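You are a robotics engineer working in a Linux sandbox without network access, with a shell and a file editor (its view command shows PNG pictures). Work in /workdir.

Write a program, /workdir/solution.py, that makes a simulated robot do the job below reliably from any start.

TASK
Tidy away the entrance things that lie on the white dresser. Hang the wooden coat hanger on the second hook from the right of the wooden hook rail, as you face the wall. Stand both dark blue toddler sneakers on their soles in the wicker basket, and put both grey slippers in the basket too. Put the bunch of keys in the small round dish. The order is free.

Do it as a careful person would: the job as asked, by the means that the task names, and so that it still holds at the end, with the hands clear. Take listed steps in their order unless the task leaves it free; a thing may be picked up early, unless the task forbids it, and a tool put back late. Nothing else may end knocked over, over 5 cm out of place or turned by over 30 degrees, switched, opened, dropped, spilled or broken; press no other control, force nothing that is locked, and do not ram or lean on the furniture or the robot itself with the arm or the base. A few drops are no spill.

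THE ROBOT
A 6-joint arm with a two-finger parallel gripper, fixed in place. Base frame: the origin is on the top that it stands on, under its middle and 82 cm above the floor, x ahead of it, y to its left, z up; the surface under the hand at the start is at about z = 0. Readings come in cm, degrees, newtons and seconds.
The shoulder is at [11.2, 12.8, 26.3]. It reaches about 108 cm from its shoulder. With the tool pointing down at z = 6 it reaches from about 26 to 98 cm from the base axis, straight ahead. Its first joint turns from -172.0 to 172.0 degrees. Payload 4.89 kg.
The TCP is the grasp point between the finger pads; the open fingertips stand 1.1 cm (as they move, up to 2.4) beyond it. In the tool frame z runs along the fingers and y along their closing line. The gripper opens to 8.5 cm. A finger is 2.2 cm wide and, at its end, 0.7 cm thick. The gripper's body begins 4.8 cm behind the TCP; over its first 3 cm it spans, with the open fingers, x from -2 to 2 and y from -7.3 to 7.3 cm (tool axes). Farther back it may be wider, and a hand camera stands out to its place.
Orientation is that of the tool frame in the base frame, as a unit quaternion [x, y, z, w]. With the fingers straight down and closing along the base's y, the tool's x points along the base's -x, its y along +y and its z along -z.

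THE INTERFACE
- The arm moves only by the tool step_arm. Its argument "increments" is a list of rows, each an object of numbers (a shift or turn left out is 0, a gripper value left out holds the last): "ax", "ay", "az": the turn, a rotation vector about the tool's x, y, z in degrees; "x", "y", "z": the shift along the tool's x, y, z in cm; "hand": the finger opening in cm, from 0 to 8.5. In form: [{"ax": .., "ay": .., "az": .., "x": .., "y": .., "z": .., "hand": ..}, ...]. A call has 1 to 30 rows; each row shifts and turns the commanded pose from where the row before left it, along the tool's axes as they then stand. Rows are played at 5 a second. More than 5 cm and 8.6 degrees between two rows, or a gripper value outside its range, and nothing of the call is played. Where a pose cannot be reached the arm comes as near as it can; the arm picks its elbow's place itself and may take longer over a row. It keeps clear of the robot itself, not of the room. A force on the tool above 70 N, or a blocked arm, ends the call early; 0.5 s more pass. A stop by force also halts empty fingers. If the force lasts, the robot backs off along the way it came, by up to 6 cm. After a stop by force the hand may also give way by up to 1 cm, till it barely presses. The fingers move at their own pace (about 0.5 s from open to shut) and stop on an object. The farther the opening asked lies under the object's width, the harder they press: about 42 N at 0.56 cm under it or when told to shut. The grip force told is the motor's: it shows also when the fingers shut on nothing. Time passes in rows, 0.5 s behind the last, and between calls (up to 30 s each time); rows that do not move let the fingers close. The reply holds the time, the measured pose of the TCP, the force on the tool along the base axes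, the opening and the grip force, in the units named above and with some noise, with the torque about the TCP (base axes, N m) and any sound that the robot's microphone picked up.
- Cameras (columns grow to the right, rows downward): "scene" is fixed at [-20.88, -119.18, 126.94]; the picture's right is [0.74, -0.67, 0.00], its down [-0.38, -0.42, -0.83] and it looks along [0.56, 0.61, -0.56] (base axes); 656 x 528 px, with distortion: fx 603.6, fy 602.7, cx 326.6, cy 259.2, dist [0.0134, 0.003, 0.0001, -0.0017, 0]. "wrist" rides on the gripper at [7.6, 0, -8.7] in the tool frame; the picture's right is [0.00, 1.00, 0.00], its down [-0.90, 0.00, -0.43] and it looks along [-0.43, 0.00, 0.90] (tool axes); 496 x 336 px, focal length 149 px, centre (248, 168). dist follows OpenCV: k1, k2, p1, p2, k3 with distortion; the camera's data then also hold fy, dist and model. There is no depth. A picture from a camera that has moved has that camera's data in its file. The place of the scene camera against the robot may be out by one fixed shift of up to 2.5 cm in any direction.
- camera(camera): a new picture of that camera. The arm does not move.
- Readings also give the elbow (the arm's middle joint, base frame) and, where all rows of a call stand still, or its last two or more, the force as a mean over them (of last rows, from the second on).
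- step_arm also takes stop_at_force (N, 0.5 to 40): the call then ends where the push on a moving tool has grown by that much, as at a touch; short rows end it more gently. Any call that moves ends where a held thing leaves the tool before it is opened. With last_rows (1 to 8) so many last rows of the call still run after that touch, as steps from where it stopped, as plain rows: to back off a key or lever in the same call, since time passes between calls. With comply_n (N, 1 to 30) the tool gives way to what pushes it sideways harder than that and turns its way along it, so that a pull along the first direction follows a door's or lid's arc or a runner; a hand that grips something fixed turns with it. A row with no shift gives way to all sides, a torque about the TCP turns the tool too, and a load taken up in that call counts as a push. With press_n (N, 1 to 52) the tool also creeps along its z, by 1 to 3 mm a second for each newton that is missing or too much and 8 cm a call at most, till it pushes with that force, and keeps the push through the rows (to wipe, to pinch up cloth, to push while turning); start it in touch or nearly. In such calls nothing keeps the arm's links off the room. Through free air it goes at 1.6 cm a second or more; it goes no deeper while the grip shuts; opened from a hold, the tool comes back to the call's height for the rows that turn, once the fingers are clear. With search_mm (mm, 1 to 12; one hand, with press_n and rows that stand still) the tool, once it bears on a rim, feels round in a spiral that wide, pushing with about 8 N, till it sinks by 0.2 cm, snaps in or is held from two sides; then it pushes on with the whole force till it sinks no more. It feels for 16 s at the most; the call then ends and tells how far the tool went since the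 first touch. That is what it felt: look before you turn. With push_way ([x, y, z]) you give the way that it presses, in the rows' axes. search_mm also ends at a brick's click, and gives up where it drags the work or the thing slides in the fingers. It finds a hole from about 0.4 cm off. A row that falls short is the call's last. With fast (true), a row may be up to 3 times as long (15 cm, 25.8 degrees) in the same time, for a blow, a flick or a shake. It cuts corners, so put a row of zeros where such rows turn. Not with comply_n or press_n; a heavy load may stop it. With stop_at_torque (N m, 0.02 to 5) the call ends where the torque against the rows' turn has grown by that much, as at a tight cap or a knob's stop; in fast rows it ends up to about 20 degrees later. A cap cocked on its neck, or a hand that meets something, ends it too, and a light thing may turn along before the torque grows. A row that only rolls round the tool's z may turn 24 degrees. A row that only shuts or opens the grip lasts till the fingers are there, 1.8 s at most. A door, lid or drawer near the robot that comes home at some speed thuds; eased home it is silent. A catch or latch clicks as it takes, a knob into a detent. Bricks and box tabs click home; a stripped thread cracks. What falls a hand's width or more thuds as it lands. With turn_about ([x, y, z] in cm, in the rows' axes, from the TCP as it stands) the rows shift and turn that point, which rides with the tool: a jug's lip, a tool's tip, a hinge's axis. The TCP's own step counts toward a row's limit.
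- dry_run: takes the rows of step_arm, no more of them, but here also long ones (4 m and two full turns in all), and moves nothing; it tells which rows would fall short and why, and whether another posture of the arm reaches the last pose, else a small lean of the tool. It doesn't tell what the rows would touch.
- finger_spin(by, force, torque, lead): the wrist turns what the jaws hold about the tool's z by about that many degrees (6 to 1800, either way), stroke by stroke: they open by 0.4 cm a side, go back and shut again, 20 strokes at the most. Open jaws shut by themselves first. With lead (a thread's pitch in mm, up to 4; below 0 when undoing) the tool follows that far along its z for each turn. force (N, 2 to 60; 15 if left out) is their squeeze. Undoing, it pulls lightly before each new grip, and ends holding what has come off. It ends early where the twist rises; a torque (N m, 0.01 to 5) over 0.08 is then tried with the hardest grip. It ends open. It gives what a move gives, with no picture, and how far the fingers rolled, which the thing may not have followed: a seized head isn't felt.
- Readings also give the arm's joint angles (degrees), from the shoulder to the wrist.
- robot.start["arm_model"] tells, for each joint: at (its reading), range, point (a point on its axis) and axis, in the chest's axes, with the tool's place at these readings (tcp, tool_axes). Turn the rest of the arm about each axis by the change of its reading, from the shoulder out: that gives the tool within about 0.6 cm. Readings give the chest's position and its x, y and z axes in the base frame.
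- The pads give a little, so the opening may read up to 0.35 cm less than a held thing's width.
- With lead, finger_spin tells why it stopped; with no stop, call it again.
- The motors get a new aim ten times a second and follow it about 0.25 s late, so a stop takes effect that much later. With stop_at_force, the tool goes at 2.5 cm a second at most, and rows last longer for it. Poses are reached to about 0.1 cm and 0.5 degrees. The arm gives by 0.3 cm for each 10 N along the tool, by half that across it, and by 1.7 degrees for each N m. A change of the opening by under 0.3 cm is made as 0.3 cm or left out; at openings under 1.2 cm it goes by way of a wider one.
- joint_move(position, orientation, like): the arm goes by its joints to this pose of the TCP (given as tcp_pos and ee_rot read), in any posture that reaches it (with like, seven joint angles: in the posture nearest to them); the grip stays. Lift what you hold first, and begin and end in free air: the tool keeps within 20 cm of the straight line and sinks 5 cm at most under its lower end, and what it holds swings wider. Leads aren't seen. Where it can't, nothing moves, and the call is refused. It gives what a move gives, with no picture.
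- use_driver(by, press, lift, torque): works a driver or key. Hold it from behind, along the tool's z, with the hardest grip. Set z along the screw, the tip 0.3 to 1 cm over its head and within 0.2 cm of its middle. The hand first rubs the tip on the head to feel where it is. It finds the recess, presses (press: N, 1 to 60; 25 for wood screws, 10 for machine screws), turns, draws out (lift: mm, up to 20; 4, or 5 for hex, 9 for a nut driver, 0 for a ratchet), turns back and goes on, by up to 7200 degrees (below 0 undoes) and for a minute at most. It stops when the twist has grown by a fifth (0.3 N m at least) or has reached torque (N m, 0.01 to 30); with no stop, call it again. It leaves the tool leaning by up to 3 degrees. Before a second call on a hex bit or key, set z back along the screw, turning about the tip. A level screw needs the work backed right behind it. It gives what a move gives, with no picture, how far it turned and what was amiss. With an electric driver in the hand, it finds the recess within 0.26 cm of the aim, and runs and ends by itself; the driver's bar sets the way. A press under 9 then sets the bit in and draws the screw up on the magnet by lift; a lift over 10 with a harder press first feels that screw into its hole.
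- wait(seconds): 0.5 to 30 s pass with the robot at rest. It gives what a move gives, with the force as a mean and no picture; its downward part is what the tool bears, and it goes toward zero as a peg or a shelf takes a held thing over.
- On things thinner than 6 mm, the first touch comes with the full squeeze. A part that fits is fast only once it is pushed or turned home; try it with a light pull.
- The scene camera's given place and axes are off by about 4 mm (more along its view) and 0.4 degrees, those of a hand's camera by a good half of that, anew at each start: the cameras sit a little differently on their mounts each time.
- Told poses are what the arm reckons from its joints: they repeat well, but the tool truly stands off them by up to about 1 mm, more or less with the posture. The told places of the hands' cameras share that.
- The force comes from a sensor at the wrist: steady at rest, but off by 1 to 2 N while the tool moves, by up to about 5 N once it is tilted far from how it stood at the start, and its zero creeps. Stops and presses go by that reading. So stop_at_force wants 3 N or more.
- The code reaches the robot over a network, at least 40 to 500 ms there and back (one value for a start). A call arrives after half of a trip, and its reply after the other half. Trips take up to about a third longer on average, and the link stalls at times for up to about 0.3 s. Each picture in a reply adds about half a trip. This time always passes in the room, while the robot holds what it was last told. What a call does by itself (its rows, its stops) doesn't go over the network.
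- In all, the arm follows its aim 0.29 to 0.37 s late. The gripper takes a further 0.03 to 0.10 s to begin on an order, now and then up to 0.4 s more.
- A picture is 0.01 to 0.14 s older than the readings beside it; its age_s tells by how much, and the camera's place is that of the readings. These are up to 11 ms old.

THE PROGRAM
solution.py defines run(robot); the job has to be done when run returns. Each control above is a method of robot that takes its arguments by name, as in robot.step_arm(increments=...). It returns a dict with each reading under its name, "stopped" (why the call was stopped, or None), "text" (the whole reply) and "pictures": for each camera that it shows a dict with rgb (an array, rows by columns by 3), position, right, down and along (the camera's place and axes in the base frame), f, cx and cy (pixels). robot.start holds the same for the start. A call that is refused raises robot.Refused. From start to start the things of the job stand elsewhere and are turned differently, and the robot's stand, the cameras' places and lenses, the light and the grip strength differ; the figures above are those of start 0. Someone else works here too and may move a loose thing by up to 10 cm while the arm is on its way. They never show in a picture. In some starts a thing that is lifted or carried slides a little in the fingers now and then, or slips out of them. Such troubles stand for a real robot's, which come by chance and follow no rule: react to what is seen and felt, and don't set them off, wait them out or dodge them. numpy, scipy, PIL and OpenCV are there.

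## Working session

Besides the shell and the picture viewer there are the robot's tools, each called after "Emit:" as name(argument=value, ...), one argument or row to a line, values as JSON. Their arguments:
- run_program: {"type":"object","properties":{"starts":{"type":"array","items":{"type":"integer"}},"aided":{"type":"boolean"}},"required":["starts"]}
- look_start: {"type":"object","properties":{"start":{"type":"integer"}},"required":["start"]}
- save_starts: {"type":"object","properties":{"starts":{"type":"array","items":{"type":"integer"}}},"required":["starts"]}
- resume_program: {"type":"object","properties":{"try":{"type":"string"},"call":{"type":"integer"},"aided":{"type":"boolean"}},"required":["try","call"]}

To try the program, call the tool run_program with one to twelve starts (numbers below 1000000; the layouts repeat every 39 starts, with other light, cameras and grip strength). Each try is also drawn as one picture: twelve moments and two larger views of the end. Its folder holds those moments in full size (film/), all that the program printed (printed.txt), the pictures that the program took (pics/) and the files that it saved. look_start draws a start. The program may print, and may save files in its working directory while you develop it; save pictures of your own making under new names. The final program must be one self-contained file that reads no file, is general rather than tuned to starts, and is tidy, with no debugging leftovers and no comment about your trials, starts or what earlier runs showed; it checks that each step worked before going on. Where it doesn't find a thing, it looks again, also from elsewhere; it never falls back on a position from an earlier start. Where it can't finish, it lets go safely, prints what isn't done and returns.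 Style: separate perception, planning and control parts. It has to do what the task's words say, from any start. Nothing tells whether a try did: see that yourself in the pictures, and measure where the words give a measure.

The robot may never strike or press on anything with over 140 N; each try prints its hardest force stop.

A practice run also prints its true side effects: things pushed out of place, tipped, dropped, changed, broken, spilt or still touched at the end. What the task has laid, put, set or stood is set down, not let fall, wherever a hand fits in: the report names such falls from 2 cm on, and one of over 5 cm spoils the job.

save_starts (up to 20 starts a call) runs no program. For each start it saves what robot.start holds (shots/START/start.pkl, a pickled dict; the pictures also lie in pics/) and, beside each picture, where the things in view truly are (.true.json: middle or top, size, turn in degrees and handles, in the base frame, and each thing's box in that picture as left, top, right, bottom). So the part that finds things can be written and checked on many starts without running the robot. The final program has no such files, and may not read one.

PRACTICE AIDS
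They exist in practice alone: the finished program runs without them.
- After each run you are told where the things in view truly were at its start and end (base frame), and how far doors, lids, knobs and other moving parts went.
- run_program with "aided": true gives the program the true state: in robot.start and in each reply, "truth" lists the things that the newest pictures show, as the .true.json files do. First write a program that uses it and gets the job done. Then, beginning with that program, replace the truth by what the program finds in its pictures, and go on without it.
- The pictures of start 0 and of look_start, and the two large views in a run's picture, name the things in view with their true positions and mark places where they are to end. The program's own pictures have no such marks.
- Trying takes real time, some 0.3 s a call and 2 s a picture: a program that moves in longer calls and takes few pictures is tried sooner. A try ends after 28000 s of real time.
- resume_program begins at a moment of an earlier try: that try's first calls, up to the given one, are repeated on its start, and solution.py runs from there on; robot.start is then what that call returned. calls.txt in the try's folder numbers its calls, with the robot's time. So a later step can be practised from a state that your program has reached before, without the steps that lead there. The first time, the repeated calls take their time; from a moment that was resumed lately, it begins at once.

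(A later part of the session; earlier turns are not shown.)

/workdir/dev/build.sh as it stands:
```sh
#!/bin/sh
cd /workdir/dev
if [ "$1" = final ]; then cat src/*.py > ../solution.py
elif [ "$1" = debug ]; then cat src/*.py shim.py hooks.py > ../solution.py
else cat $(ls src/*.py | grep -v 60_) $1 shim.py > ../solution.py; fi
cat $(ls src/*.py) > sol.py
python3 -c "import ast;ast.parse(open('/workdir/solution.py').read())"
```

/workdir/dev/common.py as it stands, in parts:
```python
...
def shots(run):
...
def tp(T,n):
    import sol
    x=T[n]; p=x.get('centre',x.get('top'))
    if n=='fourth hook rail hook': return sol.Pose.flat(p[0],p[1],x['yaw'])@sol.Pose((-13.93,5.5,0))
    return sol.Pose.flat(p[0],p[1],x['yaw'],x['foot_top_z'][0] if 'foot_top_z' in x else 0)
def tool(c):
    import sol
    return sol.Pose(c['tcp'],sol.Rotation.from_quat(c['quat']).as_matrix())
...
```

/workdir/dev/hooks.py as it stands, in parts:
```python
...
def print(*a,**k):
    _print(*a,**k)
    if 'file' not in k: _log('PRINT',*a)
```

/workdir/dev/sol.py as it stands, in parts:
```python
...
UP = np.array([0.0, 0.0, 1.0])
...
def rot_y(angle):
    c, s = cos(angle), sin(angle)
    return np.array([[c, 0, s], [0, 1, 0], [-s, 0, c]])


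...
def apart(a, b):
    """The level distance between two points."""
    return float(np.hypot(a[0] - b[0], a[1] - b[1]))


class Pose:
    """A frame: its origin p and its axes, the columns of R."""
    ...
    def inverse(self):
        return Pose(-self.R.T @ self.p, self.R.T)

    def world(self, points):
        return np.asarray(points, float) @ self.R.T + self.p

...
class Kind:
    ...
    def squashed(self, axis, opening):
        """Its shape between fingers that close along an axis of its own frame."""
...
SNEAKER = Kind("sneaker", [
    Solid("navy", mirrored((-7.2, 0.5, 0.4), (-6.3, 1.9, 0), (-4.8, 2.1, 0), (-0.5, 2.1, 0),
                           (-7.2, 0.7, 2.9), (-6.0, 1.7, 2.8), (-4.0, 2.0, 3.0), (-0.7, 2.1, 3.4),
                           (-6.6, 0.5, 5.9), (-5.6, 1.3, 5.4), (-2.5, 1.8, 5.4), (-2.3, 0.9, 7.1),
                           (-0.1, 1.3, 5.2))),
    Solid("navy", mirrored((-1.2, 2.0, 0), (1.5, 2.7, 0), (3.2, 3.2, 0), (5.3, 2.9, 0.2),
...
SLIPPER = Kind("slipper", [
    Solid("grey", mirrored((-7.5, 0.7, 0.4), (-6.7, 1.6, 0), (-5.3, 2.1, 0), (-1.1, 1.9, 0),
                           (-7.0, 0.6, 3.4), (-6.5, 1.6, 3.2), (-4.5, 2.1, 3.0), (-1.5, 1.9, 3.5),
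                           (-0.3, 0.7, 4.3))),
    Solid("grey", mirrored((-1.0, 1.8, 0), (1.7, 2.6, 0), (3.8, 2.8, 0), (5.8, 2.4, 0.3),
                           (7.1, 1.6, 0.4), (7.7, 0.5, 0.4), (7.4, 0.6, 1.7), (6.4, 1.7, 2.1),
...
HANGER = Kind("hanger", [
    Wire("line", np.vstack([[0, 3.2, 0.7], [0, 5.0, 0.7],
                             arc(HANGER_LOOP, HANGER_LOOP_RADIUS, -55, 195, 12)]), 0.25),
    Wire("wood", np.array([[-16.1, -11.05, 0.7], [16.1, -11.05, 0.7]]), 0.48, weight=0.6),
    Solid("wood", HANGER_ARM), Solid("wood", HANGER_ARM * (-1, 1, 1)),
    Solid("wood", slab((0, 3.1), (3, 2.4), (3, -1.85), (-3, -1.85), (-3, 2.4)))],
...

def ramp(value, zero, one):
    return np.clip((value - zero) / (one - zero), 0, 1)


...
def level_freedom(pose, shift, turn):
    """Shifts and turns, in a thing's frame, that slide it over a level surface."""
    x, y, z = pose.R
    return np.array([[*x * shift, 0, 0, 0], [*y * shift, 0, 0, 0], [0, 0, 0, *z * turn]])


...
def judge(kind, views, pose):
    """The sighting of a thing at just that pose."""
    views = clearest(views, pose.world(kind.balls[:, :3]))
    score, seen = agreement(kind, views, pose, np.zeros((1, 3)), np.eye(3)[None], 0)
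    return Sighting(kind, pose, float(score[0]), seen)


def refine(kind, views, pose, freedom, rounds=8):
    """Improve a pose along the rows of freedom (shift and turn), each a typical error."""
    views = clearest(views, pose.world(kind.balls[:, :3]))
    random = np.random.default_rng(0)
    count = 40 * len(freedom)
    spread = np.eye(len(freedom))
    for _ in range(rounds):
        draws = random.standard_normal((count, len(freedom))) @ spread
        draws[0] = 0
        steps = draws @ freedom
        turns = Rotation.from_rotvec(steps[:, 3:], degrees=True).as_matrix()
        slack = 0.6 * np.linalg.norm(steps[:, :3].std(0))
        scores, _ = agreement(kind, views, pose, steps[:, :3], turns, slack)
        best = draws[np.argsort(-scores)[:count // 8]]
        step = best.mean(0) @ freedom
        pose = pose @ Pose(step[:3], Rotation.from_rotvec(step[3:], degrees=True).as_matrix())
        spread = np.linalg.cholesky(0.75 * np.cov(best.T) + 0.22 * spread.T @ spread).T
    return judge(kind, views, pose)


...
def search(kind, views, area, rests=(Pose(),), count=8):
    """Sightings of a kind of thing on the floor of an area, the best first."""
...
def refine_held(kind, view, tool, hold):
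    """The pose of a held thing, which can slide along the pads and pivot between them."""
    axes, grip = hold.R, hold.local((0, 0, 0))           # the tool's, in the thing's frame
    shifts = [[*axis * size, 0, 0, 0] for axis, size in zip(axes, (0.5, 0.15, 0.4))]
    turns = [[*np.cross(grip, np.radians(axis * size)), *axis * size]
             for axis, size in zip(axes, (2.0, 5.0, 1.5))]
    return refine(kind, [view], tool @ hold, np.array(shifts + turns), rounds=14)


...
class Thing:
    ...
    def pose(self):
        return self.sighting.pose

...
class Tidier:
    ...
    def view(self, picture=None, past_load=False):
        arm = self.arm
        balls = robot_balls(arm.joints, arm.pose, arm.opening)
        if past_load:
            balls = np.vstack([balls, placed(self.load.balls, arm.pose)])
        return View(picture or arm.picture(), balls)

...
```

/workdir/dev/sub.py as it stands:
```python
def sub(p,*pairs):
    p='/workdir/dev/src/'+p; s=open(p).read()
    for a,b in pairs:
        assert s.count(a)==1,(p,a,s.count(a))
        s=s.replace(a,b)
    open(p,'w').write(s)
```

Emit:
run_program(
  starts=[1,2,3,4],
  aided=true,
)

```text
start 1: the program ran to its end; ended at 468 s after 191 calls; force stops 0; side effects: none; picture: runs/013_start1/film.png
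truly, at the start (base frame, cm): wooden hanger middle [105.2, -33.5, 0.7], turned -45.0 degrees; fourth hook rail hook top [90.8, -6.8, 66.8], turned -45.0 degrees; right toddler sneaker middle [35.9, -29.4, 3.6], turned -59.0 degrees; basket top [75.7, -12.0, 0.8], turned -45.0 degrees; left toddler sneaker middle [53.4, -23.7, 3.6], turned 125.0 degrees; left kids slipper middle [66.4, -40.8, 2.3], turned -63.0 degrees; right kids slipper middle [60.1, -59.1, 2.2], turned 76.0 degrees; bunch of keys middle [85.6, -43.6, 0.3], turned -30.0 degrees; key dish top [82.7, -70.6, 0.8], turned 139.0 degrees
truly, at the end (base frame, cm): wooden hanger middle [91.5, -6.1, 55.3], turned -49.0 degrees; fourth hook rail hook top [90.8, -6.8, 66.8], turned -45.0 degrees; right toddler sneaker middle [73.3, -9.5, 4.4], turned 46.0 degrees; basket top [75.7, -12.0, 0.8], turned -45.0 degrees; left toddler sneaker middle [78.7, -13.4, 4.4], turned 45.0 degrees; left kids slipper middle [67.5, -4.2, 3.1], turned 49.0 degrees; right kids slipper middle [83.5, -19.4, 3.0], turned 48.0 degrees; bunch of keys middle [83.0, -70.6, 1.5], turned -132.0 degrees; key dish top [82.5, -70.4, 0.8], turned 139.0 degrees; hat basket middle [75.7, -12.0, 6.5], turned -45.0 degrees; folding umbrella middle [43.3, -1.6, 2.6], turned 45.0 degrees; wallet middle [67.5, 13.8, 0.9], turned -35.0 degrees; lint roller middle [55.0, 18.3, 2.6], turned 45.0 degrees
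truly, parts that move: top right hall dresser drawer slides from 0 (shut) to 633 (open) mm: 0 at the start, 0 to 0 on the way, 0 at the end; key cabinet door turns from 0 (shut) to 105 (open) degrees: 0 at the start, 0 to 0 on the way, 0 at the end; middle right hall dresser drawer slides from 0 (shut) to 633 (open) mm: 0 at the start, 0 to 0 on the way, 0 at the end
Trouble: the sneaker slipped out of the fingers.
Everything is tidied away.

start 2: the program ran to its end; ended at 412 s after 178 calls; force stops 0; side effects: none; picture: runs/013_start2/film.png
truly, at the start (base frame, cm): wooden hanger middle [21.9, -50.6, 0.7], turned 180.0 degrees; fourth hook rail hook top [51.0, -59.4, 66.8], turned 180.0 degrees; right toddler sneaker middle [88.1, -5.3, 3.6], turned -29.0 degrees; basket top [58.0, -45.0, 0.8], turned 180.0 degrees; left toddler sneaker middle [70.9, -3.4, 3.6], turned 33.0 degrees; left kids slipper middle [52.5, -5.8, 2.3], turned 82.0 degrees; right kids slipper middle [31.0, -16.4, 2.2], turned -169.0 degrees; bunch of keys middle [24.9, -27.1, 0.3], turned 44.0 degrees; key dish top [37.5, -4.3, 0.8], turned -171.0 degrees; key cabinet door middle [4.9, -56.7, 56.0], turned to 0.0 degrees (shut 0.0, open 105.0)
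truly, at the end (base frame, cm): wooden hanger middle [50.8, -60.3, 55.2], turned -169.0 degrees; fourth hook rail hook top [51.0, -59.4, 66.8], turned 180.0 degrees; right toddler sneaker middle [54.0, -43.7, 4.4], turned -89.0 degrees; basket top [58.0, -45.0, 0.8], turned 180.0 degrees; left toddler sneaker middle [61.3, -43.3, 4.4], turned -90.0 degrees; left kids slipper middle [69.5, -44.8, 3.1], turned -88.0 degrees; right kids slipper middle [46.6, -45.1, 3.0], turned -90.0 degrees; bunch of keys middle [37.4, -4.3, 1.4], turned 88.0 degrees; key dish top [37.5, -4.3, 0.8], turned -171.0 degrees; hat basket middle [58.0, -45.0, 6.5], turned 180.0 degrees; folding umbrella middle [88.2, -29.5, 2.6], turned -90.0 degrees; wallet middle [82.0, -57.5, 0.9], turned -170.0 degrees; trinket dish middle [37.5, -4.3, 1.2], turned -171.0 degrees
truly, parts that move: key cabinet door turns from 0 (shut) to 105 (open) degrees: 0 at the start, 0 to 0 on the way, 0 at the end; key cabinet lock turns from 0 (shut) to 90 (open) degrees: 0 at the start, 0 to 0 on the way, 0 at the end; top right hall dresser drawer slides from 0 (shut) to 633 (open) mm: 0 at the start, 0 to 0 on the way, 0 at the end; middle right hall dresser drawer slides from 0 (shut) to 633 (open) mm: 0 at the start, 0 to 0 on the way, 0 at the end
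Trouble: the slipper slipped out of the fingers.
Trouble: the hanger slipped out of the fingers.
Everything is tidied away.

start 3: the program ran to its end; ended at 353 s after 158 calls; force stops 0; side effects: none; picture: runs/013_start3/film.png
truly, at the start (base frame, cm): wooden hanger middle [105.1, -33.5, 0.7], turned -45.0 degrees; fourth hook rail hook top [90.8, -6.8, 66.8], turned -45.0 degrees; right toddler sneaker middle [39.2, -37.1, 3.6], turned -88.0 degrees; basket top [75.7, -12.0, 0.8], turned -45.0 degrees; left toddler sneaker middle [44.0, -22.7, 3.6], turned -32.0 degrees; left kids slipper middle [69.4, -38.0, 2.3], turned -119.0 degrees; right kids slipper middle [66.0, -55.0, 2.2], turned -134.0 degrees; bunch of keys middle [79.1, -45.4, 0.3], turned -36.0 degrees; key dish top [75.3, -66.1, 0.8], turned -20.0 degrees
truly, at the end (base frame, cm): wooden hanger middle [91.5, -6.2, 55.3], turned -46.0 degrees; fourth hook rail hook top [90.8, -6.8, 66.8], turned -45.0 degrees; right toddler sneaker middle [77.9, -14.6, 4.4], turned 47.0 degrees; basket top [75.7, -12.0, 0.8], turned -45.0 degrees; left toddler sneaker middle [73.9, -9.1, 4.4], turned 44.0 degrees; left kids slipper middle [84.1, -18.7, 3.1], turned -133.0 degrees; right kids slipper middle [68.0, -3.5, 3.0], turned 49.0 degrees; bunch of keys middle [75.9, -65.8, 1.5], turned -138.0 degrees; key dish top [75.5, -65.8, 0.8], turned -20.0 degrees; hat basket middle [75.7, -12.0, 6.5], turned -45.0 degrees; folding umbrella middle [43.3, -1.6, 2.6], turned 45.0 degrees; wallet middle [67.5, 13.8, 0.9], turned -35.0 degrees
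truly, parts that move: key cabinet door turns from 0 (shut) to 105 (open) degrees: 0 at the start, 0 to 0 on the way, 0 at the end; top right hall dresser drawer slides from 0 (shut) to 633 (open) mm: 0 at the start, 0 to 0 on the way, 0 at the end
Everything is tidied away.

start 4: the program ran to its end; ended at 321 s after 155 calls; force stops 0; side effects: none; picture: runs/013_start4/film.png
truly, at the start (base frame, cm): wooden hanger middle [105.1, -33.5, 0.7], turned -45.0 degrees; fourth hook rail hook top [90.8, -6.8, 66.8], turned -45.0 degrees; right toddler sneaker middle [33.4, -35.1, 3.6], turned -105.0 degrees; basket top [75.7, -12.0, 0.8], turned -45.0 degrees; left toddler sneaker middle [50.3, -17.3, 3.6], turned 165.0 degrees; left kids slipper middle [71.9, -34.8, 2.3], turned 136.0 degrees; right kids slipper middle [85.9, -44.7, 2.2], turned -152.0 degrees; bunch of keys middle [65.6, -57.3, 0.3], turned 169.0 degrees; key dish top [72.6, -73.5, 0.8], turned 163.0 degrees
truly, at the end (base frame, cm): wooden hanger middle [91.6, -6.1, 55.3], turned -45.0 degrees; fourth hook rail hook top [90.8, -6.8, 66.8], turned -45.0 degrees; right toddler sneaker middle [78.4, -14.4, 4.4], turned 50.0 degrees; basket top [75.7, -12.0, 0.8], turned -45.0 degrees; left toddler sneaker middle [72.8, -10.2, 4.4], turned 45.0 degrees; left kids slipper middle [83.2, -19.1, 3.1], turned 48.0 degrees; right kids slipper middle [66.8, -4.6, 3.0], turned -135.0 degrees; bunch of keys middle [73.0, -73.6, 1.5], turned -139.0 degrees; key dish top [72.6, -73.5, 0.8], turned 163.0 degrees; hat basket middle [75.7, -12.0, 6.5], turned -45.0 degrees; folding umbrella middle [43.3, -1.6, 2.6], turned 45.0 degrees; wallet middle [67.5, 13.8, 0.9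], turned -35.0 degrees
truly, parts that move: top right hall dresser drawer slides from 0 (shut) to 633 (open) mm: 0 at the start, 0 to 0 on the way, 0 at the end; key cabinet door turns from 0 (shut) to 105 (open) degrees: 0 at the start, 0 to 0 on the way, 0 at the end; middle right hall dresser drawer slides from 0 (shut) to 633 (open) mm: 0 at the start, 0 to 0 on the way, 0 at the end
Everything is tidied away.
```

```bash
cd /workdir/dev && cat > summ.py <<'E'
import sys,re,glob,collections,numpy as np
for pat in sys.argv[1:]:
  G=collections.defaultdict(list)
  for d in sorted(glob.glob(f'/workdir/runs/{pat}*/')):
    name=d.split('/')[-2][4:]; out=[]
    for l in open(d+'log.txt'):
        n=l.split()[0]
        if 'PRINT' in l and 'Everything' not in l: out.append(n+l.split('PRINT')[1].strip()[:70])
        elif 'STOP' in l:
            m=re.search(r'(\w+<\S+) (\[.*)',l); w=m.group(1)
            if not any(k in w for k in('set_down','pinch_flat','slide_keys')) or 'changed by' not in l: out.append(n+'STOP '+l.split(':')[1][:25]+' '+w[-36:]+m.group(2))
        elif 'sound' in l or 'heard' in l or 'short' in l or ('None' in l.split('|')[0] and 'plan_' in l and 'pinch' not in l and 'slide None' not in l): out.append(l.strip()[:110])
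        m=re.match(r'\[\d+\] (refine|search|find_rail) (\w+) ([-\d.]+) seen ([\d.]+).*err \[(.*)\] (-?\d+) .*s\) (\S+)',l)
        if m:
            e=np.array(m.group(5).split(),float); w='<'.join(m.group(7).split('<')[:3]) 
            G[m.group(2),m.group(1)[0]+':'+w].append((float(m.group(3)),np.linalg.norm(e[:2]),abs(e[2]),name+n))
    print(name,'; '.join(out))
  if len(sys.argv)==2:
   for k,v in sorted(G.items()):
    ok=[x for x in v if x[1]<3.5] or v
    lo=min(ok); w=max(ok,key=lambda x:x[1])
    print('%-8s%-46s n%3d/%3d sc %.2f(%s) med %.2f  err med %.1f max %.1f(%s) z %.1f'%(k[0],k[1][:45],len(ok),len(v),lo[0],lo[3][5:],np.median([x[0] for x in ok]),np.median([x[1] for x in ok]),w[1],w[3][5:],max(x[2] for x in ok)))
E
python3 summ.py 013
```

```text
start1 [105]STOP  the held thing left the  along<travel<stow_shoe<work_on[ 54.6 -24.3  21.4] [-0.6 -0.7  0.1]; [105] heard: thud along<travel<stow_shoe<work_on; [105]Trouble: the sneaker slipped out of the fingers.
start2 [5] out of reach, approached as far as the arm can: row 13 (row 13: the arm would meet the robot's body; short; [48]STOP  the held thing left the  along<travel<stow_shoe<work_on[ 61.  -28.7  24.9] [ 0.3  1.1 -0.2]; [48] heard: thud along<travel<stow_shoe<work_on; [48]Trouble: the slipper slipped out of the fingers.; [114]STOP  the held thing left the  straight<move<withdraw<lift[ 14.7 -48.2  16.4] [ 0.8 -0.1 -0.2]; [114]Trouble: the hanger slipped out of the fingers.
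start3 [117]STOP  the force on the tool ch straight<move<hang_hanger<work_on[83.5 -6.3 54.6] [-0.1 -2.4  3. ]
start4 [114]STOP  the force on the tool ch straight<move<hang_hanger<work_on[83.1 -6.9 55.1] [0.7 2.3 0.3]
basket  r:follow_basket<inspect<tidy                   n  4/  4 sc 0.59(1[187]) med 0.60  err med 0.4 max 0.6(1[187]) z 0.0
basket  r:follow_basket<stow_shoe<work_on              n 22/ 22 sc 0.34(2[99]) med 0.51  err med 0.7 max 1.3(2[97]) z 0.0
basket  r:follow_basket<take_stock<survey              n  4/  4 sc 0.54(2[21]) med 0.64  err med 0.4 max 0.4(4[20]) z 0.0
basket  s:find_basket<tidy                             n  4/  4 sc 0.69(2[4]) med 0.71  err med 0.5 max 0.6(2[4]) z 0.0
basket  s:follow_basket<stow_shoe<work_on              n  4/ 20 sc 0.22(4[31]) med 0.38  err med 1.1 max 3.1(4[31]) z 0.0
basket  s:follow_basket<take_stock<survey              n  1/  1 sc 0.55(2[21]) med 0.55  err med 0.5 max 0.5(2[21]) z 0.0
dish    r:best_sighting<follow<check_keys              n  8/  8 sc 0.49(1[181]) med 0.51  err med 0.2 max 0.2(2[170]) z 0.0
dish    r:best_sighting<follow<find                    n  4/  4 sc 0.54(2[147]) med 0.58  err med 0.3 max 0.3(1[159]) z 0.0
dish    r:best_sighting<follow<put_keys_in_dish        n  4/  4 sc 0.48(1[175]) med 0.55  err med 0.2 max 0.3(1[175]) z 0.0
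dish    s:best_sighting<follow<check_keys              n  8/  8 sc 0.48(1[183]) med 0.49  err med 0.2 max 0.2(4[145]) z 0.0
dish    s:best_sighting<follow<find                    n  4/  4 sc 0.53(2[147]) med 0.58  err med 0.3 max 0.3(1[159]) z 0.0
dish    s:best_sighting<follow<put_keys_in_dish        n  4/  4 sc 0.48(1[175]) med 0.55  err med 0.2 max 0.3(1[175]) z 0.0
dish    s:best_sighting<take_stock<survey              n  4/  4 sc 0.50(1[20]) med 0.52  err med 0.2 max 0.5(3[20]) z 0.0
hanger  r:best_sighting<follow<find                    n  1/  1 sc 0.18(2[118]) med 0.18  err med 4.5 max 4.5(2[118]) z 0.0
hanger  r:best_sighting<follow<reach_for               n  5/  5 sc 0.54(2[120]) med 0.59  err med 0.2 max 0.4(3[97]) z 0.0
hanger  r:confirm<pick<hang_hanger                     n  5/  5 sc 0.41(3[101]) med 0.41  err med 0.2 max 0.5(2[112]) z 0.0
hanger  r:confirm<reach_for<pick                       n  5/  5 sc 0.48(2[110]) med 0.51  err med 0.4 max 0.4(3[99]) z 0.0
hanger  r:find_hanging<check_hanger<inspect            n  8/  8 sc 0.66(2[172]) med 0.68  err med 2.0 max 2.7(2[172]) z 0.6
hanger  r:find_hanging<check_hanger<work_on            n  8/  8 sc 0.62(4[121]) med 0.67  err med 2.0 max 2.5(2[145]) z 0.6
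hanger  r:refine_held<see_load<hang_hanger             n  8/  8 sc 0.49(3[110]) med 0.51  err med 0.4 max 0.6(2[129]) z 0.4
hanger  r:refine_held<see_load<pick                    n  4/  4 sc 0.45(4[101]) med 0.47  err med 0.2 max 0.6(2[127]) z 0.3
hanger  s:best_sighting<follow<find                    n  1/  2 sc 0.57(2[118]) med 0.57  err med 0.1 max 0.1(2[118]) z 0.0
hanger  s:best_sighting<follow<reach_for               n  5/  5 sc 0.54(2[108]) med 0.59  err med 0.2 max 0.4(3[97]) z 0.0
hanger  s:best_sighting<take_stock<survey              n  4/  4 sc 0.41(2[21]) med 0.52  err med 0.5 max 1.0(4[20]) z 0.0
keys    r:best_sighting<follow<reach_for               n  4/  4 sc 0.50(2[149]) med 0.54  err med 0.1 max 0.3(2[149]) z 0.0
keys    r:confirm<pick_keys<put_keys_in_dish           n  4/  4 sc 0.47(2[153]) med 0.53  err med 0.2 max 0.3(2[153]) z 0.0
keys    r:confirm<reach_for<pick_keys                  n  4/  4 sc 0.49(2[151]) med 0.52  err med 0.2 max 0.3(2[151]) z 0.0
keys    s:best_sighting<follow<reach_for               n  4/  4 sc 0.50(2[149]) med 0.54  err med 0.1 max 0.4(2[149]) z 0.1
keys    s:best_sighting<take_stock<survey              n  4/  4 sc 0.44(4[20]) med 0.49  err med 0.2 max 0.3(3[20]) z 0.0
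keys    s:keys_are_in_dish<check_keys<inspect          n  4/  4 sc 0.48(4[147]) med 0.50  err med 0.2 max 0.3(2[170]) z 0.2
keys    s:keys_are_in_dish<check_keys<work_on          n  4/  4 sc 0.47(4[145]) med 0.51  err med 0.2 max 0.3(2[168]) z 0.2
rail    f:find_wall<tidy                               n  4/  4 sc 0.61(3[6]) med 0.62  err med 0.2 max 0.2(2[7]) z 0.0
rail    r:find_wall<tidy                               n  4/  4 sc 0.54(1[8]) med 0.56  err med 0.2 max 0.3(2[9]) z 0.0
slipper r:best_sighting<follow<check_shoe              n 15/ 16 sc 0.19(4[56]) med 0.56  err med 0.3 max 0.8(1[59]) z 1.0
slipper r:best_sighting<follow<find                    n  2/  3 sc 0.39(4[58]) med 0.51  err med 0.4 max 0.5(1[42]) z 0.4
slipper r:best_sighting<follow<reach_for               n 10/ 10 sc 0.54(2[53]) med 0.57  err med 0.3 max 0.4(1[22]) z 0.4
slipper r:confirm<pick<stow_shoe                       n 10/ 10 sc 0.36(3[43]) med 0.42  err med 0.3 max 0.4(1[48]) z 0.1
slipper r:confirm<reach_for<pick                       n 10/ 10 sc 0.47(4[41]) med 0.55  err med 0.3 max 0.5(1[46]) z 0.1
slipper r:follow<check_shoe<inspect                    n  8/  8 sc 0.58(2[178]) med 0.60  err med 0.4 max 0.6(4[154]) z 0.7
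slipper r:follow<check_shoe<work_on                    n  6/  7 sc 0.50(3[37]) med 0.60  err med 0.5 max 0.5(1[59]) z 0.9
slipper r:follow<find<check_shoe                       n  3/  3 sc 0.54(4[58]) med 0.61  err med 0.2 max 0.4(1[42]) z 0.5
slipper r:follow<reach_for<pick                        n  2/  2 sc 0.53(2[53]) med 0.59  err med 0.5 max 0.6(1[44]) z 0.2
slipper r:refine_held<see_load<pick                    n 10/ 10 sc 0.53(3[29]) med 0.55  err med 0.3 max 0.6(2[60]) z 0.9
slipper r:refine_held<see_load<stow_shoe               n 12/ 12 sc 0.34(3[48]) med 0.51  err med 0.4 max 0.7(4[50]) z 0.5
slipper s:best_sighting<follow<check_shoe              n 26/ 32 sc 0.30(4[56]) med 0.57  err med 0.4 max 0.8(2[177]) z 0.9
slipper s:best_sighting<follow<find                    n  4/  4 sc 0.50(4[58]) med 0.55  err med 0.4 max 0.8(4[58]) z 0.9
slipper s:best_sighting<follow<reach_for               n 11/ 11 sc 0.06(2[53]) med 0.57  err med 0.4 max 1.1(2[53]) z 0.1
slipper s:best_sighting<take_stock<survey              n  8/  8 sc 0.60(2[21]) med 0.64  err med 0.3 max 0.4(3[20]) z 0.1
sneaker r:best_sighting<follow<check_shoe              n 16/ 16 sc 0.42(4[153]) med 0.46  err med 0.3 max 0.8(1[95]) z 1.1
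sneaker r:best_sighting<follow<find                    n  1/  1 sc 0.21(1[108]) med 0.21  err med 3.7 max 3.7(1[108]) z 0.0
sneaker r:best_sighting<follow<reach_for               n 10/ 11 sc 0.51(2[88]) med 0.54  err med 0.3 max 0.4(1[80]) z 0.0
sneaker r:confirm<pick<stow_shoe                       n  9/  9 sc 0.45(3[84]) med 0.48  err med 0.2 max 0.6(1[84]) z 0.0
sneaker r:confirm<reach_for<pick                       n  9/ 10 sc 0.52(4[62]) med 0.56  err med 0.2 max 0.4(1[82]) z 0.0
sneaker r:follow<check_shoe<inspect                    n  8/  8 sc 0.46(1[189]) med 0.54  err med 0.5 max 0.8(2[176]) z 1.6
sneaker r:follow<check_shoe<work_on                    n  8/  8 sc 0.47(1[95]) med 0.54  err med 0.2 max 0.7(1[95]) z 1.8
sneaker r:follow<find<check_shoe                       n  1/  1 sc 0.57(1[108]) med 0.57  err med 0.5 max 0.5(1[108]) z 0.8
sneaker r:follow<reach_for<pick                        n  1/  1 sc 0.60(1[110]) med 0.60  err med 0.2 max 0.2(1[110]) z 0.6
sneaker r:refine_held<see_load<pick                    n  9/  9 sc 0.46(3[69]) med 0.51  err med 0.4 max 0.8(1[87]) z 0.6
sneaker r:refine_held<see_load<stow_shoe               n 10/ 10 sc 0.38(2[97]) med 0.47  err med 0.5 max 1.1(2[99]) z 1.8
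sneaker s:best_sighting<follow<check_shoe              n 32/ 32 sc 0.36(4[75]) med 0.49  err med 0.3 max 2.5(1[128]) z 0.9
sneaker s:best_sighting<follow<find                    n  1/  2 sc 0.52(1[108]) med 0.52  err med 0.1 max 0.1(1[108]) z 0.0
sneaker s:best_sighting<follow<reach_for               n 11/ 11 sc 0.50(2[88]) med 0.54  err med 0.2 max 0.5(3[56]) z 0.0
sneaker s:best_sighting<take_stock<survey              n  8/  8 sc 0.49(4[20]) med 0.55  err med 0.3 max 0.4(4[20]) z 0.0
```

```bash
cd /workdir/dev && sel(){ awk -v a=$2 -v b=$3 '{n=substr($1,2)+0; if(n>=a&&n<=b)print}' ../runs/$1/log.txt | sed -E 's/ seen / s/; s/\([0-9.]+s\) //; s/ +/ /g' | cut -c1-175; }; sel 013_start1 29 57; echo; sel 013_start4 47 58; echo; sel 013_start2 95 106
```

```text
[29] refine slipper 0.53 s0.9 at [ 60.5 -59.5 16.2] yaw 76 tilt 6 | err [ 0.1 -0.6 0.7] -2 ttilt 0 refine_held<see_load<pick<stow_shoe
[29] plan_shoe_drop [ 81.3 -20.9 4.4] q [-21 53 81 150 104 116] tilt 21 open slide plan_shoe_in_basket<plan<stow_shoe<work_on
[31] refine basket 0.59 s0.3 at [ 75.1 -12.2 0. ] yaw -44 tilt 0 | err [-0.6 -0.2 -0. ] 1 ttilt None follow_basket<stow_shoe<work_on<tidy
[31] search basket 0.43 s0.3 at [ 74.8 -11.8 0. ] yaw 7 tilt 0 | err [-0.9 0.2 0. ] 52 ttilt None follow_basket<stow_shoe<work_on<tidy
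[31] refine slipper 0.48 s0.9 at [ 83.6 -20.2 16.3] yaw 43 tilt 19 | err [ 0.1 -0.1 0.2] -1 ttilt 21 refine_held<see_load<stow_shoe<work_on
[31] plan_shoe_drop [66.2 -6.6 4.7] q [-23 42 93 117 81 115] tilt 20 open slide plan_shoe_in_basket<plan<stow_shoe<work_on
[33] refine basket 0.57 s0.4 at [ 74.9 -12.2 0. ] yaw -46 tilt 0 | err [-0.8 -0.2 -0. ] -1 ttilt None follow_basket<stow_shoe<work_on<tidy
[33] search basket 0.25 s0.2 at [78.3 -0.7 0. ] yaw 64 tilt 0 | err [ 2.6 11.3 0. ] 109 ttilt None follow_basket<stow_shoe<work_on<tidy
[33] refine slipper 0.50 s0.9 at [67. -3.8 16.8] yaw 48 tilt 28 | err [-0.2 -0.1 -0.1] 2 ttilt 21 refine_held<see_load<stow_shoe<work_on
[33] plan_shoe_drop [ 80.7 -21.4 4.6] q [-25 51 88 159 93 115] tilt 21 open slide plan_shoe_in_basket<plan<stow_shoe<work_on
[35] refine basket 0.50 s0.4 at [ 75.4 -12.1 0. ] yaw -45 tilt 0 | err [-0.3 -0.1 -0. ] -0 ttilt None follow_basket<stow_shoe<work_on<tidy
[35] search basket 0.35 s0.2 at [76.6 -7.4 0. ] yaw 15 tilt 0 | err [ 0.9 4.6 -0. ] 60 ttilt None follow_basket<stow_shoe<work_on<tidy
[35] refine slipper 0.45 s0.9 at [ 83.4 -20.3 16.4] yaw 45 tilt 16 | err [ 0.1 -0.1 -0.3] 1 ttilt 19 refine_held<see_load<stow_shoe<work_on
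[35] plan_shoe_drop [66.1 -6.7 4.9] q [-25 40 98 122 75 117] tilt 21 open slide plan_shoe_in_basket<plan<stow_shoe<work_on
[35] plan_shoe_drop [ 54. -45.1 3.3] q [-56 46 86 120 87 -6] tilt 13 open slide plan_shoe_aside<stand_aside<stow_shoe<work_on
[38] STOP stopped in row 14: the force on the tool changed by as much as was asked; the commanded po straight<move<set_down<stand_aside [ 54.2 -45.2 3.5] [-0.6 0. 2.2]
[42] refine slipper 0.63 s1.0 at [ 52.3 -42.9 0.4] yaw 131 tilt 2 | err [ 0.4 -0.3 0.4] -1 ttilt 0 best_sighting<follow<find<check_shoe
[42] search slipper 0.62 s1.0 at [ 52.4 -42.9 0. ] yaw 129 tilt 0 | err [ 0.4 -0.3 -0. ] -3 ttilt 0; 0.61@67,-41; 0.37@49,-71 best_sighting<follow<find<check_shoe
[42] refine slipper 0.62 s1.0 at [ 52.4 -42.9 0.5] yaw 130 tilt 1 | err [ 0.4 -0.2 0.5] -2 ttilt 0 follow<find<check_shoe<work_on
[42] plan_shoe_grasp [ 53.9 -44.7 3.3] q [-55 43 97 140 90 -6] tilt 0 open 7.2 slide None reach_for<pick<stow_shoe<work_on
[44] refine slipper 0.61 s1.0 at [ 52.3 -42.8 0.4] yaw 130 tilt 2 | err [ 0.3 -0.2 0.4] -2 ttilt 0 best_sighting<follow<reach_for<pick
[44] search slipper 0.62 s1.0 at [ 52.3 -43.2 0. ] yaw 135 tilt 0 | err [ 0.3 -0.6 -0. ] 3 ttilt 0; 0.55@67,-42 best_sighting<follow<reach_for<pick
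[44] refine slipper 0.65 s1.0 at [ 52.3 -43.3 -0.1] yaw 133 tilt 6 | err [ 0.3 -0.5 -0.1] 1 ttilt 0 follow<reach_for<pick<stow_shoe
[46] refine slipper 0.61 s1.0 at [ 52.3 -43. 0. ] yaw 135 tilt 0 | err [ 0.3 -0.4 -0. ] 3 ttilt 0 confirm<reach_for<pick<stow_shoe
[48] refine slipper 0.53 s1.0 at [ 52.4 -42.8 0. ] yaw 131 tilt 0 | err [ 0.4 -0.2 -0. ] -1 ttilt 0 confirm<pick<stow_shoe<work_on
[51] refine slipper 0.57 s0.9 at [ 52.1 -43.2 15.5] yaw 133 tilt 6 | err [ 0.3 -0.2 0.1] -3 ttilt 1 refine_held<see_load<pick<stow_shoe
[51] plan_shoe_drop [ 81.2 -21.1 4.6] q [-23 52 87 162 98 109] tilt 24 open slide plan_shoe_in_basket<plan<stow_shoe<work_on
[53] refine basket 0.45 s0.2 at [ 74.9 -12.5 0. ] yaw -43 tilt 0 | err [-0.8 -0.5 -0. ] 2 ttilt None follow_basket<stow_shoe<work_on<tidy
[53] search basket 0.35 s0.2 at [ 80.5 -11.9 0. ] yaw 32 tilt 0 | err [ 4.8 0.1 -0. ] 77 ttilt None follow_basket<stow_shoe<work_on<tidy
[53] refine slipper 0.45 s0.9 at [ 83.6 -20.5 16.6] yaw 44 tilt 19 | err [-0. -0.6 0. ] -5 ttilt 23 refine_held<see_load<stow_shoe<work_on
[53] plan_shoe_drop [ 81.1 -20.8 4.5] q [-23 52 86 156 97 109] tilt 20 open slide plan_shoe_in_basket<plan<stow_shoe<work_on
[56] STOP stopped in row 14: the force on the tool changed by as much as was asked; the commanded po straight<move<set_down<stow_shoe [ 81.1 -20.7 4.1] [1.2 0. 1.5]

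[48] refine basket 0.65 s0.3 at [ 75.2 -12.7 0. ] yaw -43 tilt 0 | err [-0.5 -0.7 -0. ] 2 ttilt None follow_basket<stow_shoe<work_on<tidy
[48] search basket 0.47 s0.4 at [80.7 6.1 0. ] yaw 86 tilt 0 | err [ 5. 18.1 -0. ] 131 ttilt None follow_basket<stow_shoe<work_on<tidy
[48] refine slipper 0.57 s0.9 at [66.7 -3.7 16.5] yaw 47 tilt 24 | err [-0.2 -0.3 -0.1] 2 ttilt 21 refine_held<see_load<stow_shoe<work_on
[48] plan_shoe_drop [69.7 -2.7 4.6] q [-22 42 94 124 71 -65] tilt 23 open slide plan_shoe_in_basket<plan<stow_shoe<work_on
[50] refine basket 0.44 s0.2 at [ 75.9 -11.7 0. ] yaw -43 tilt 0 | err [ 0.2 0.3 -0. ] 2 ttilt None follow_basket<stow_shoe<work_on<tidy
[50] search basket 0.42 s0.3 at [77. -5.8 0. ] yaw 65 tilt 0 | err [ 1.3 6.2 -0. ] 110 ttilt None follow_basket<stow_shoe<work_on<tidy
[50] refine slipper 0.51 s0.9 at [67.9 -2.8 16.4] yaw -138 tilt 19 | err [ 0.2 0.7 -0.3] -1 ttilt 19 refine_held<see_load<stow_shoe<work_on
[50] plan_shoe_drop [69.1 -3.5 4.8] q [-21 43 91 118 76 -66] tilt 21 open slide plan_shoe_in_basket<plan<stow_shoe<work_on
[53] STOP stopped in row 14: the force on the tool changed by as much as was asked; the commanded po straight<move<set_down<stow_shoe [69. -3.4 4.2] [-0.1 1.7 0.2]
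[56] refine slipper 0.19 s1.0 at [65.7 -3.9 1.2] yaw -138 tilt 19 | err [-0.6 0.3 0.3] -3 ttilt 0 best_sighting<follow<check_shoe<work_on
[56] search slipper 0.30 s1.0 at [68. -5.6 2.5] yaw -134 tilt 96 | err [-0.3 0.5 -0.7] 1 ttilt 0 best_sighting<follow<check_shoe<work_on
[56] search slipper 0.31 s0.3 at [ 80.7 -25.2 0.8] yaw -124 tilt 0 | err [-2.5 -6.1 -0.1] -172 ttilt 0; 0.28@68,-7 best_sighting<follow<check_shoe<work_on
[58] refine slipper 0.39 s1.0 at [66.4 -4.2 1.2] yaw -131 tilt 19 | err [0.2 0.1 0.3] 4 ttilt 0 best_sighting<follow<find<check_shoe
[58] search slipper 0.50 s1.0 at [ 83.8 -19.7 0. ] yaw 44 tilt 0 | err [ 0.6 -0.6 -0.9] -4 ttilt 0; 0.48@67,-5 best_sighting<follow<find<check_shoe
[58] search slipper 0.50 s1.0 at [66.9 -4.6 0.8] yaw -132 tilt 0 | err [0.1 0. 0. ] 3 ttilt 0; 0.49@83,-19 best_sighting<follow<find<check_shoe
[58] refine slipper 0.54 s1.0 at [67. -4.6 1.3] yaw -133 tilt 4 | err [0.1 0. 0.5] 2 ttilt 0 follow<find<check_shoe<work_on
[58] plan_shoe_grasp [ 33.7 -32.5 4. ] q [ -68 24 136 160 90 -146] tilt 0 open 7.2 slide None reach_for<pick<stow_shoe<work_on

[95] refine sneaker 0.55 s0.9 at [71. -3.2 15.5] yaw 33 tilt 6 | err [-0.4 0.3 -0. ] -1 ttilt 0 refine_held<see_load<pick<stow_shoe
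[95] plan_shoe_drop [ 62. -46.5 5.2] q [-48 48 83 133 97 41] tilt 7 open slide plan_shoe_in_basket<plan<stow_shoe<work_on
[97] refine basket 0.45 s0.6 at [ 58.2 -43.7 0. ] yaw -180 tilt 0 | err [ 0.2 1.3 -0. ] 0 ttilt None follow_basket<stow_shoe<work_on<tidy
[97] search basket 0.35 s0.3 at [ 64.4 -30. 0. ] yaw 153 tilt 0 | err [ 6.4 15. 0. ] -27 ttilt None; 0.17@47,-60 follow_basket<stow_shoe<work_on<tidy
[97] refine sneaker 0.38 s0.9 at [ 62.1 -45. 14.9] yaw 88 tilt 16 | err [-0.2 0.3 -1.3] -3 ttilt 7 refine_held<see_load<stow_shoe<work_on
[97] plan_shoe_drop [ 61.8 -40.7 5.8] q [ -46 42 98 152 95 -139] tilt 13 open slide plan_shoe_in_basket<plan<stow_shoe<work_on
[99] refine basket 0.34 s0.7 at [ 58.2 -44.5 0. ] yaw 179 tilt 0 | err [ 0.2 0.5 -0. ] -1 ttilt None follow_basket<stow_shoe<work_on<tidy
[99] search basket 0.21 s0.4 at [ 40.9 -56.2 0. ] yaw 3 tilt 0 | err [-17.1 -11.2 -0. ] -177 ttilt None follow_basket<stow_shoe<work_on<tidy
[99] refine sneaker 0.51 s1.0 at [ 62.9 -44. 15.9] yaw -88 tilt 7 | err [ 0.8 -0.7 -1.4] -0 ttilt 13 refine_held<see_load<stow_shoe<work_on
[99] plan_shoe_drop [ 61.5 -40.8 6.2] q [ -46 43 93 140 94 -138] tilt 6 open slide plan_shoe_in_basket<plan<stow_shoe<work_on
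[105] refine sneaker 0.51 s1.0 at [ 61.3 -43.6 0.1] yaw -89 tilt 1 | err [-0.1 -0.4 -0.7] 1 ttilt 0 best_sighting<follow<check_shoe<work_on
[105] search sneaker 0.52 s1.0 at [ 61.1 -43.3 0. ] yaw -90 tilt 0 | err [-0.2 0. -0.8] -0 ttilt 0; 0.39@53,-43 best_sighting<follow<check_shoe<work_on
[105] search sneaker 0.52 s1.0 at [ 61.2 -43.4 0.8] yaw -90 tilt 0 | err [-0.1 -0.1 -0. ] 0 ttilt 0; 0.47@53,-44 best_sighting<follow<check_shoe<work_on
[105] refine sneaker 0.53 s1.0 at [ 61.2 -43.4 0.2] yaw -90 tilt 3 | err [-0.2 0.1 -0.7] -0 ttilt 0 follow<check_shoe<work_on<tidy
[105] plan_hanger_grasp [ 15. -48. 2.4] q [-95 31 126 157 90 117] tilt 0 open 6.2 slide None reach_for<pick<hang_hanger<work_on
```

```bash
cd /workdir/dev && python3 - <<'E'
from sub import sub
sub('30_perception.py',
('''def refine(kind, views, pose, freedom, rounds=8):
    """Improve a pose along the rows of freedom (shift and turn), each a typical error."""
''','''def refine(kind, views, pose, freedom, rounds=8, caution=0.0):
    """Improve a pose along the rows of freedom (shift and turn), each a typical error.

    With caution, each such error that it departs by has to gain that much score.
    """
'''),
('''    spread = np.eye(len(freedom))
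''','''    spread, departure = np.eye(len(freedom)), np.zeros(len(freedom))
'''),
('''        best = draws[np.argsort(-scores)[:count // 8]]
''','''        scores -= caution * np.hypot(0.5, departure + draws).sum(1)
        best = draws[np.argsort(-scores)[:count // 8]]
        departure += best.mean(0)
'''),
('''np.array(shifts + turns), rounds=14)''','''np.array(shifts + turns), rounds=14, caution=CAUTION)'''),
('''def ramp(value, zero, one):''','''CAUTION = 0.015


def ramp(value, zero, one):'''))
E
./build.sh debug
cat > t11.py <<'E'
# in-hand fits against truth, as a function of caution and with simulated slides
from common import *
import sol,sys
from sol import *
NM={'sneaker':['left toddler sneaker','right toddler sneaker'],'slipper':['left kids slipper','right kids slipper'],'hanger':['wooden hanger']}
KD={'sneaker':(SNEAKER,3.6),'slipper':(SLIPPER,2.2),'hanger':(HANGER,.7)}
cases=[]
for d in sorted(glob.glob('/workdir/runs/01[2-9]*')):
    S=[c for c in shots(d.split('/')[-1]) if c['cam']=='wrist']; hold=None
    for c in S:
        t=tool(c)
        if 'still_there<pick' in c['tag'] or 'confirm' in c['tag'] or (c['tag'].split(' ',1)[-1].startswith('pick<') and c['width']>5.5):
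            k,n=min([(k,n) for k in NM for n in NM[k] if n in c['T']],key=lambda kn:apart(c['T'][kn[1]]['centre'],t.p)-6*(kn[0]=='hanger'))
            P=tp(c['T'],n); s=refine(KD[k][0],[view(c)],P,level_freedom(P,.4,3)); hold=(k,n,t.inverse()@s.pose)
            if k!='hanger': hold[2].p[1]-=hold[2].world(3*UP)[1]
        elif hold and c['width']<4.8 and c['width']>1.5 and hold[1] in c['T'] and np.linalg.norm(c['T'][hold[1]]['centre']-t.p)<12: cases.append((d[-10:],c,*hold))
print(len(cases))
rng=np.random.default_rng(1)
for caution in (None,0,.008,.015,.03):
  for pert in (0,1):
    sol.CAUTION=caution; E={k:[] for k in NM}
    for d,c,k,n,h in cases:
        t=tool(c); kind=KD[k][0].squashed(h.R[1],c['width'])
        if pert: h=Pose((0,0,-1.0),rot_y(12*rng.choice((-1,1))))@h
        P=t@h if caution is None else refine_held(kind,view(c),t,h).pose
        x=c['T'][n]; e=P.world((0,0,KD[k][1]))-x['centre']; E[k].append([np.hypot(*e[:2]),abs(e[2]),abs(P.tilt-x['tilt'])])
    print(caution,pert,' | '.join('%s %s %s'%(k,np.mean(v,0).round(2),np.max(v,0).round(1)) for k,v in E.items()))
E
python3 t11.py
```

```text
68
None 0 sneaker [0.4  0.08 0.36] [0.7 0.2 1.7] | slipper [0.35 0.21 1.29] [0.7 0.5 3.1] | hanger [0.62 0.32 7.09] [ 1.3  1.1 11.2]
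None 1 sneaker [ 0.45  0.99 10.97] [ 0.9  1.7 12.4] | slipper [0.46 1.23 6.74] [ 1.   2.  11.9] | hanger [1.16 0.88 7.41] [ 3.4  3.2 16.9]
0 0 sneaker [0.48 0.5  4.69] [ 0.9  1.7 12.4] | slipper [0.46 0.34 2.66] [1.2 1.3 7.2] | hanger [0.52 0.28 3.65] [ 1.5  0.8 15.9]
0 1 sneaker [0.46 0.33 4.98] [ 0.9  0.9 15.4] | slipper [0.49 0.5  2.79] [ 1.1  1.  12.3] | hanger [0.89 0.49 6.25] [ 4.1  1.8 22.1]
0.008 0 sneaker [0.37 0.38 3.15] [ 0.8  1.4 11. ] | slipper [0.37 0.32 1.84] [0.9 0.9 6.5] | hanger [0.59 0.33 4.53] [1.2 0.9 8.9]
0.008 1 sneaker [0.42 0.39 5.93] [ 0.8  1.  14.7] | slipper [0.49 0.62 2.29] [ 1.   1.7 13.3] | hanger [0.63 0.41 4.72] [ 1.7  1.3 16.5]
0.015 0 sneaker [0.36 0.23 2.32] [0.8 0.5 7.5] | slipper [0.39 0.32 1.67] [0.9 0.8 6.2] | hanger [0.68 0.38 5.47] [ 1.2  0.9 14.7]
0.015 1 sneaker [0.37 0.39 5.1 ] [ 0.7  1.1 12.1] | slipper [0.42 0.56 3.08] [0.8 1.9 9.8] | hanger [0.76 0.45 5.29] [ 3.8  1.7 23.4]
0.03 0 sneaker [0.34 0.16 1.51] [0.7 0.5 5.6] | slipper [0.36 0.21 1.09] [0.9 0.6 3.7] | hanger [0.64 0.38 6.11] [1.2 1.  9.1]
0.03 1 sneaker [0.43 0.41 5.93] [ 0.7  1.1 13.2] | slipper [0.44 0.92 4.6 ] [ 1.1  1.9 12.6] | hanger [0.98 0.64 6.31] [ 3.6  1.5 17.5]
```

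```bash
cd /workdir/dev && sed -i '/^for caution in/,$d' t11.py && cat >> t11.py <<'E'
sol.CAUTION=.012
for pert in (0,.5,1):
    G={k:[] for k in NM}
    for d,c,k,n,h in cases:
        t=tool(c); kind=KD[k][0].squashed(h.R[1],c['width'])
        if pert: h=Pose((0,0,-pert),rot_y(12*pert*rng.choice((-1,1))))@h
        s=refine_held(kind,view(c),t,h); g=s.score-judge(kind,[view(c)],t@h).score; G[k].append(g)
        if k=='hanger' and not pert:
            x=c['T'][n]; print(d,c['call'],'true tilt',x['tilt'],'prior %.0f fit %.0f gain %.2f score %.2f'%((t@h).tilt,s.pose.tilt,g,s.score),((t@h).world((0,0,.7))-x['centre']).round(1),(s.pose.world((0,0,.7))-x['centre']).round(1))
    print(pert,{k:np.percentile(v,(0,10,50,90,100)).round(2).tolist() for k,v in G.items()})
E
python3 t11.py
```

```text
68
012_start0 251 true tilt 1 prior 0 fit 2 gain 0.28 score 0.49 [-0.3 -0.2  0.4] [ 0.1 -0.  -0.4]
012_start0 254 true tilt 59 prior 67 fit 66 gain 0.11 score 0.43 [-0.6 -0.4 -0. ] [-0.1 -0.3 -0. ]
012_start0 256 true tilt 64 prior 72 fit 70 gain 0.14 score 0.42 [-0.7 -0.3 -0. ] [ 0.3 -0.6  0.2]
012_start0 259 true tilt 65 prior 73 fit 73 gain 0.13 score 0.42 [-0.7 -0.2 -0.1] [-0.3 -0.7  0.4]
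012_start0 265 true tilt 76 prior 84 fit 84 gain 0.14 score 0.45 [-0.6 -0.2 -0.2] [ 0.1 -0.8  0.1]
013_start1 137 true tilt 5 prior 0 fit 5 gain 0.12 score 0.48 [-0.2 -0.1  0.4] [0.1 0.  0.1]
013_start1 141 true tilt 60 prior 69 fit 66 gain 0.20 score 0.46 [-0.5 -0.3 -0.1] [ 0.5  0.5 -0.1]
013_start1 143 true tilt 63 prior 72 fit 67 gain 0.20 score 0.44 [-0.4 -0.3 -0.2] [ 0.6  0.4 -0.1]
013_start2 127 true tilt 0 prior 0 fit 2 gain 0.08 score 0.47 [ 0.3 -0.3  0. ] [ 0.4 -0.4  0.4]
013_start2 129 true tilt 69 prior 66 fit 69 gain 0.15 score 0.58 [0.4 0.2 0.5] [ 0.5 -0.2  0.4]
013_start2 131 true tilt 64 prior 61 fit 62 gain 0.10 score 0.55 [0.4 0.2 0.5] [ 0.3 -0.3  0.2]
013_start3 104 true tilt 9 prior 0 fit 5 gain 0.08 score 0.39 [-0.1 -0.3  0.6] [ 0.2 -0.4  0.5]
013_start3 108 true tilt 61 prior 70 fit 76 gain 0.11 score 0.42 [-0.5 -0.5  0.1] [-0.  -1.2  0.8]
013_start3 110 true tilt 62 prior 71 fit 70 gain 0.13 score 0.43 [-0.5 -0.5  0.2] [-0.1 -1.2  0.9]
013_start4 101 true tilt 9 prior 0 fit 8 gain 0.12 score 0.39 [-0.4  0.1  1.1] [-0.7 -0.   0.3]
013_start4 105 true tilt 61 prior 72 fit 68 gain 0.14 score 0.42 [-1.2 -0.6  0.3] [-0.8 -0.   0.1]
013_start4 107 true tilt 63 prior 74 fit 71 gain 0.14 score 0.41 [-1.2 -0.7  0.4] [-0.6 -0.9  0.9]
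0 {'sneaker': [0.04, 0.05, 0.14, 0.21, 0.22], 'slipper': [0.04, 0.06, 0.11, 0.19, 0.25], 'hanger': [0.08, 0.09, 0.13, 0.2, 0.28]}
0.5 {'sneaker': [0.08, 0.12, 0.18, 0.2, 0.21], 'slipper': [0.06, 0.08, 0.17, 0.24, 0.25], 'hanger': [0.09, 0.11, 0.18, 0.26, 0.29]}
1 {'sneaker': [0.09, 0.13, 0.24, 0.29, 0.33], 'slipper': [0.04, 0.1, 0.2, 0.25, 0.31], 'hanger': [0.06, 0.16, 0.21, 0.25, 0.27]}
```

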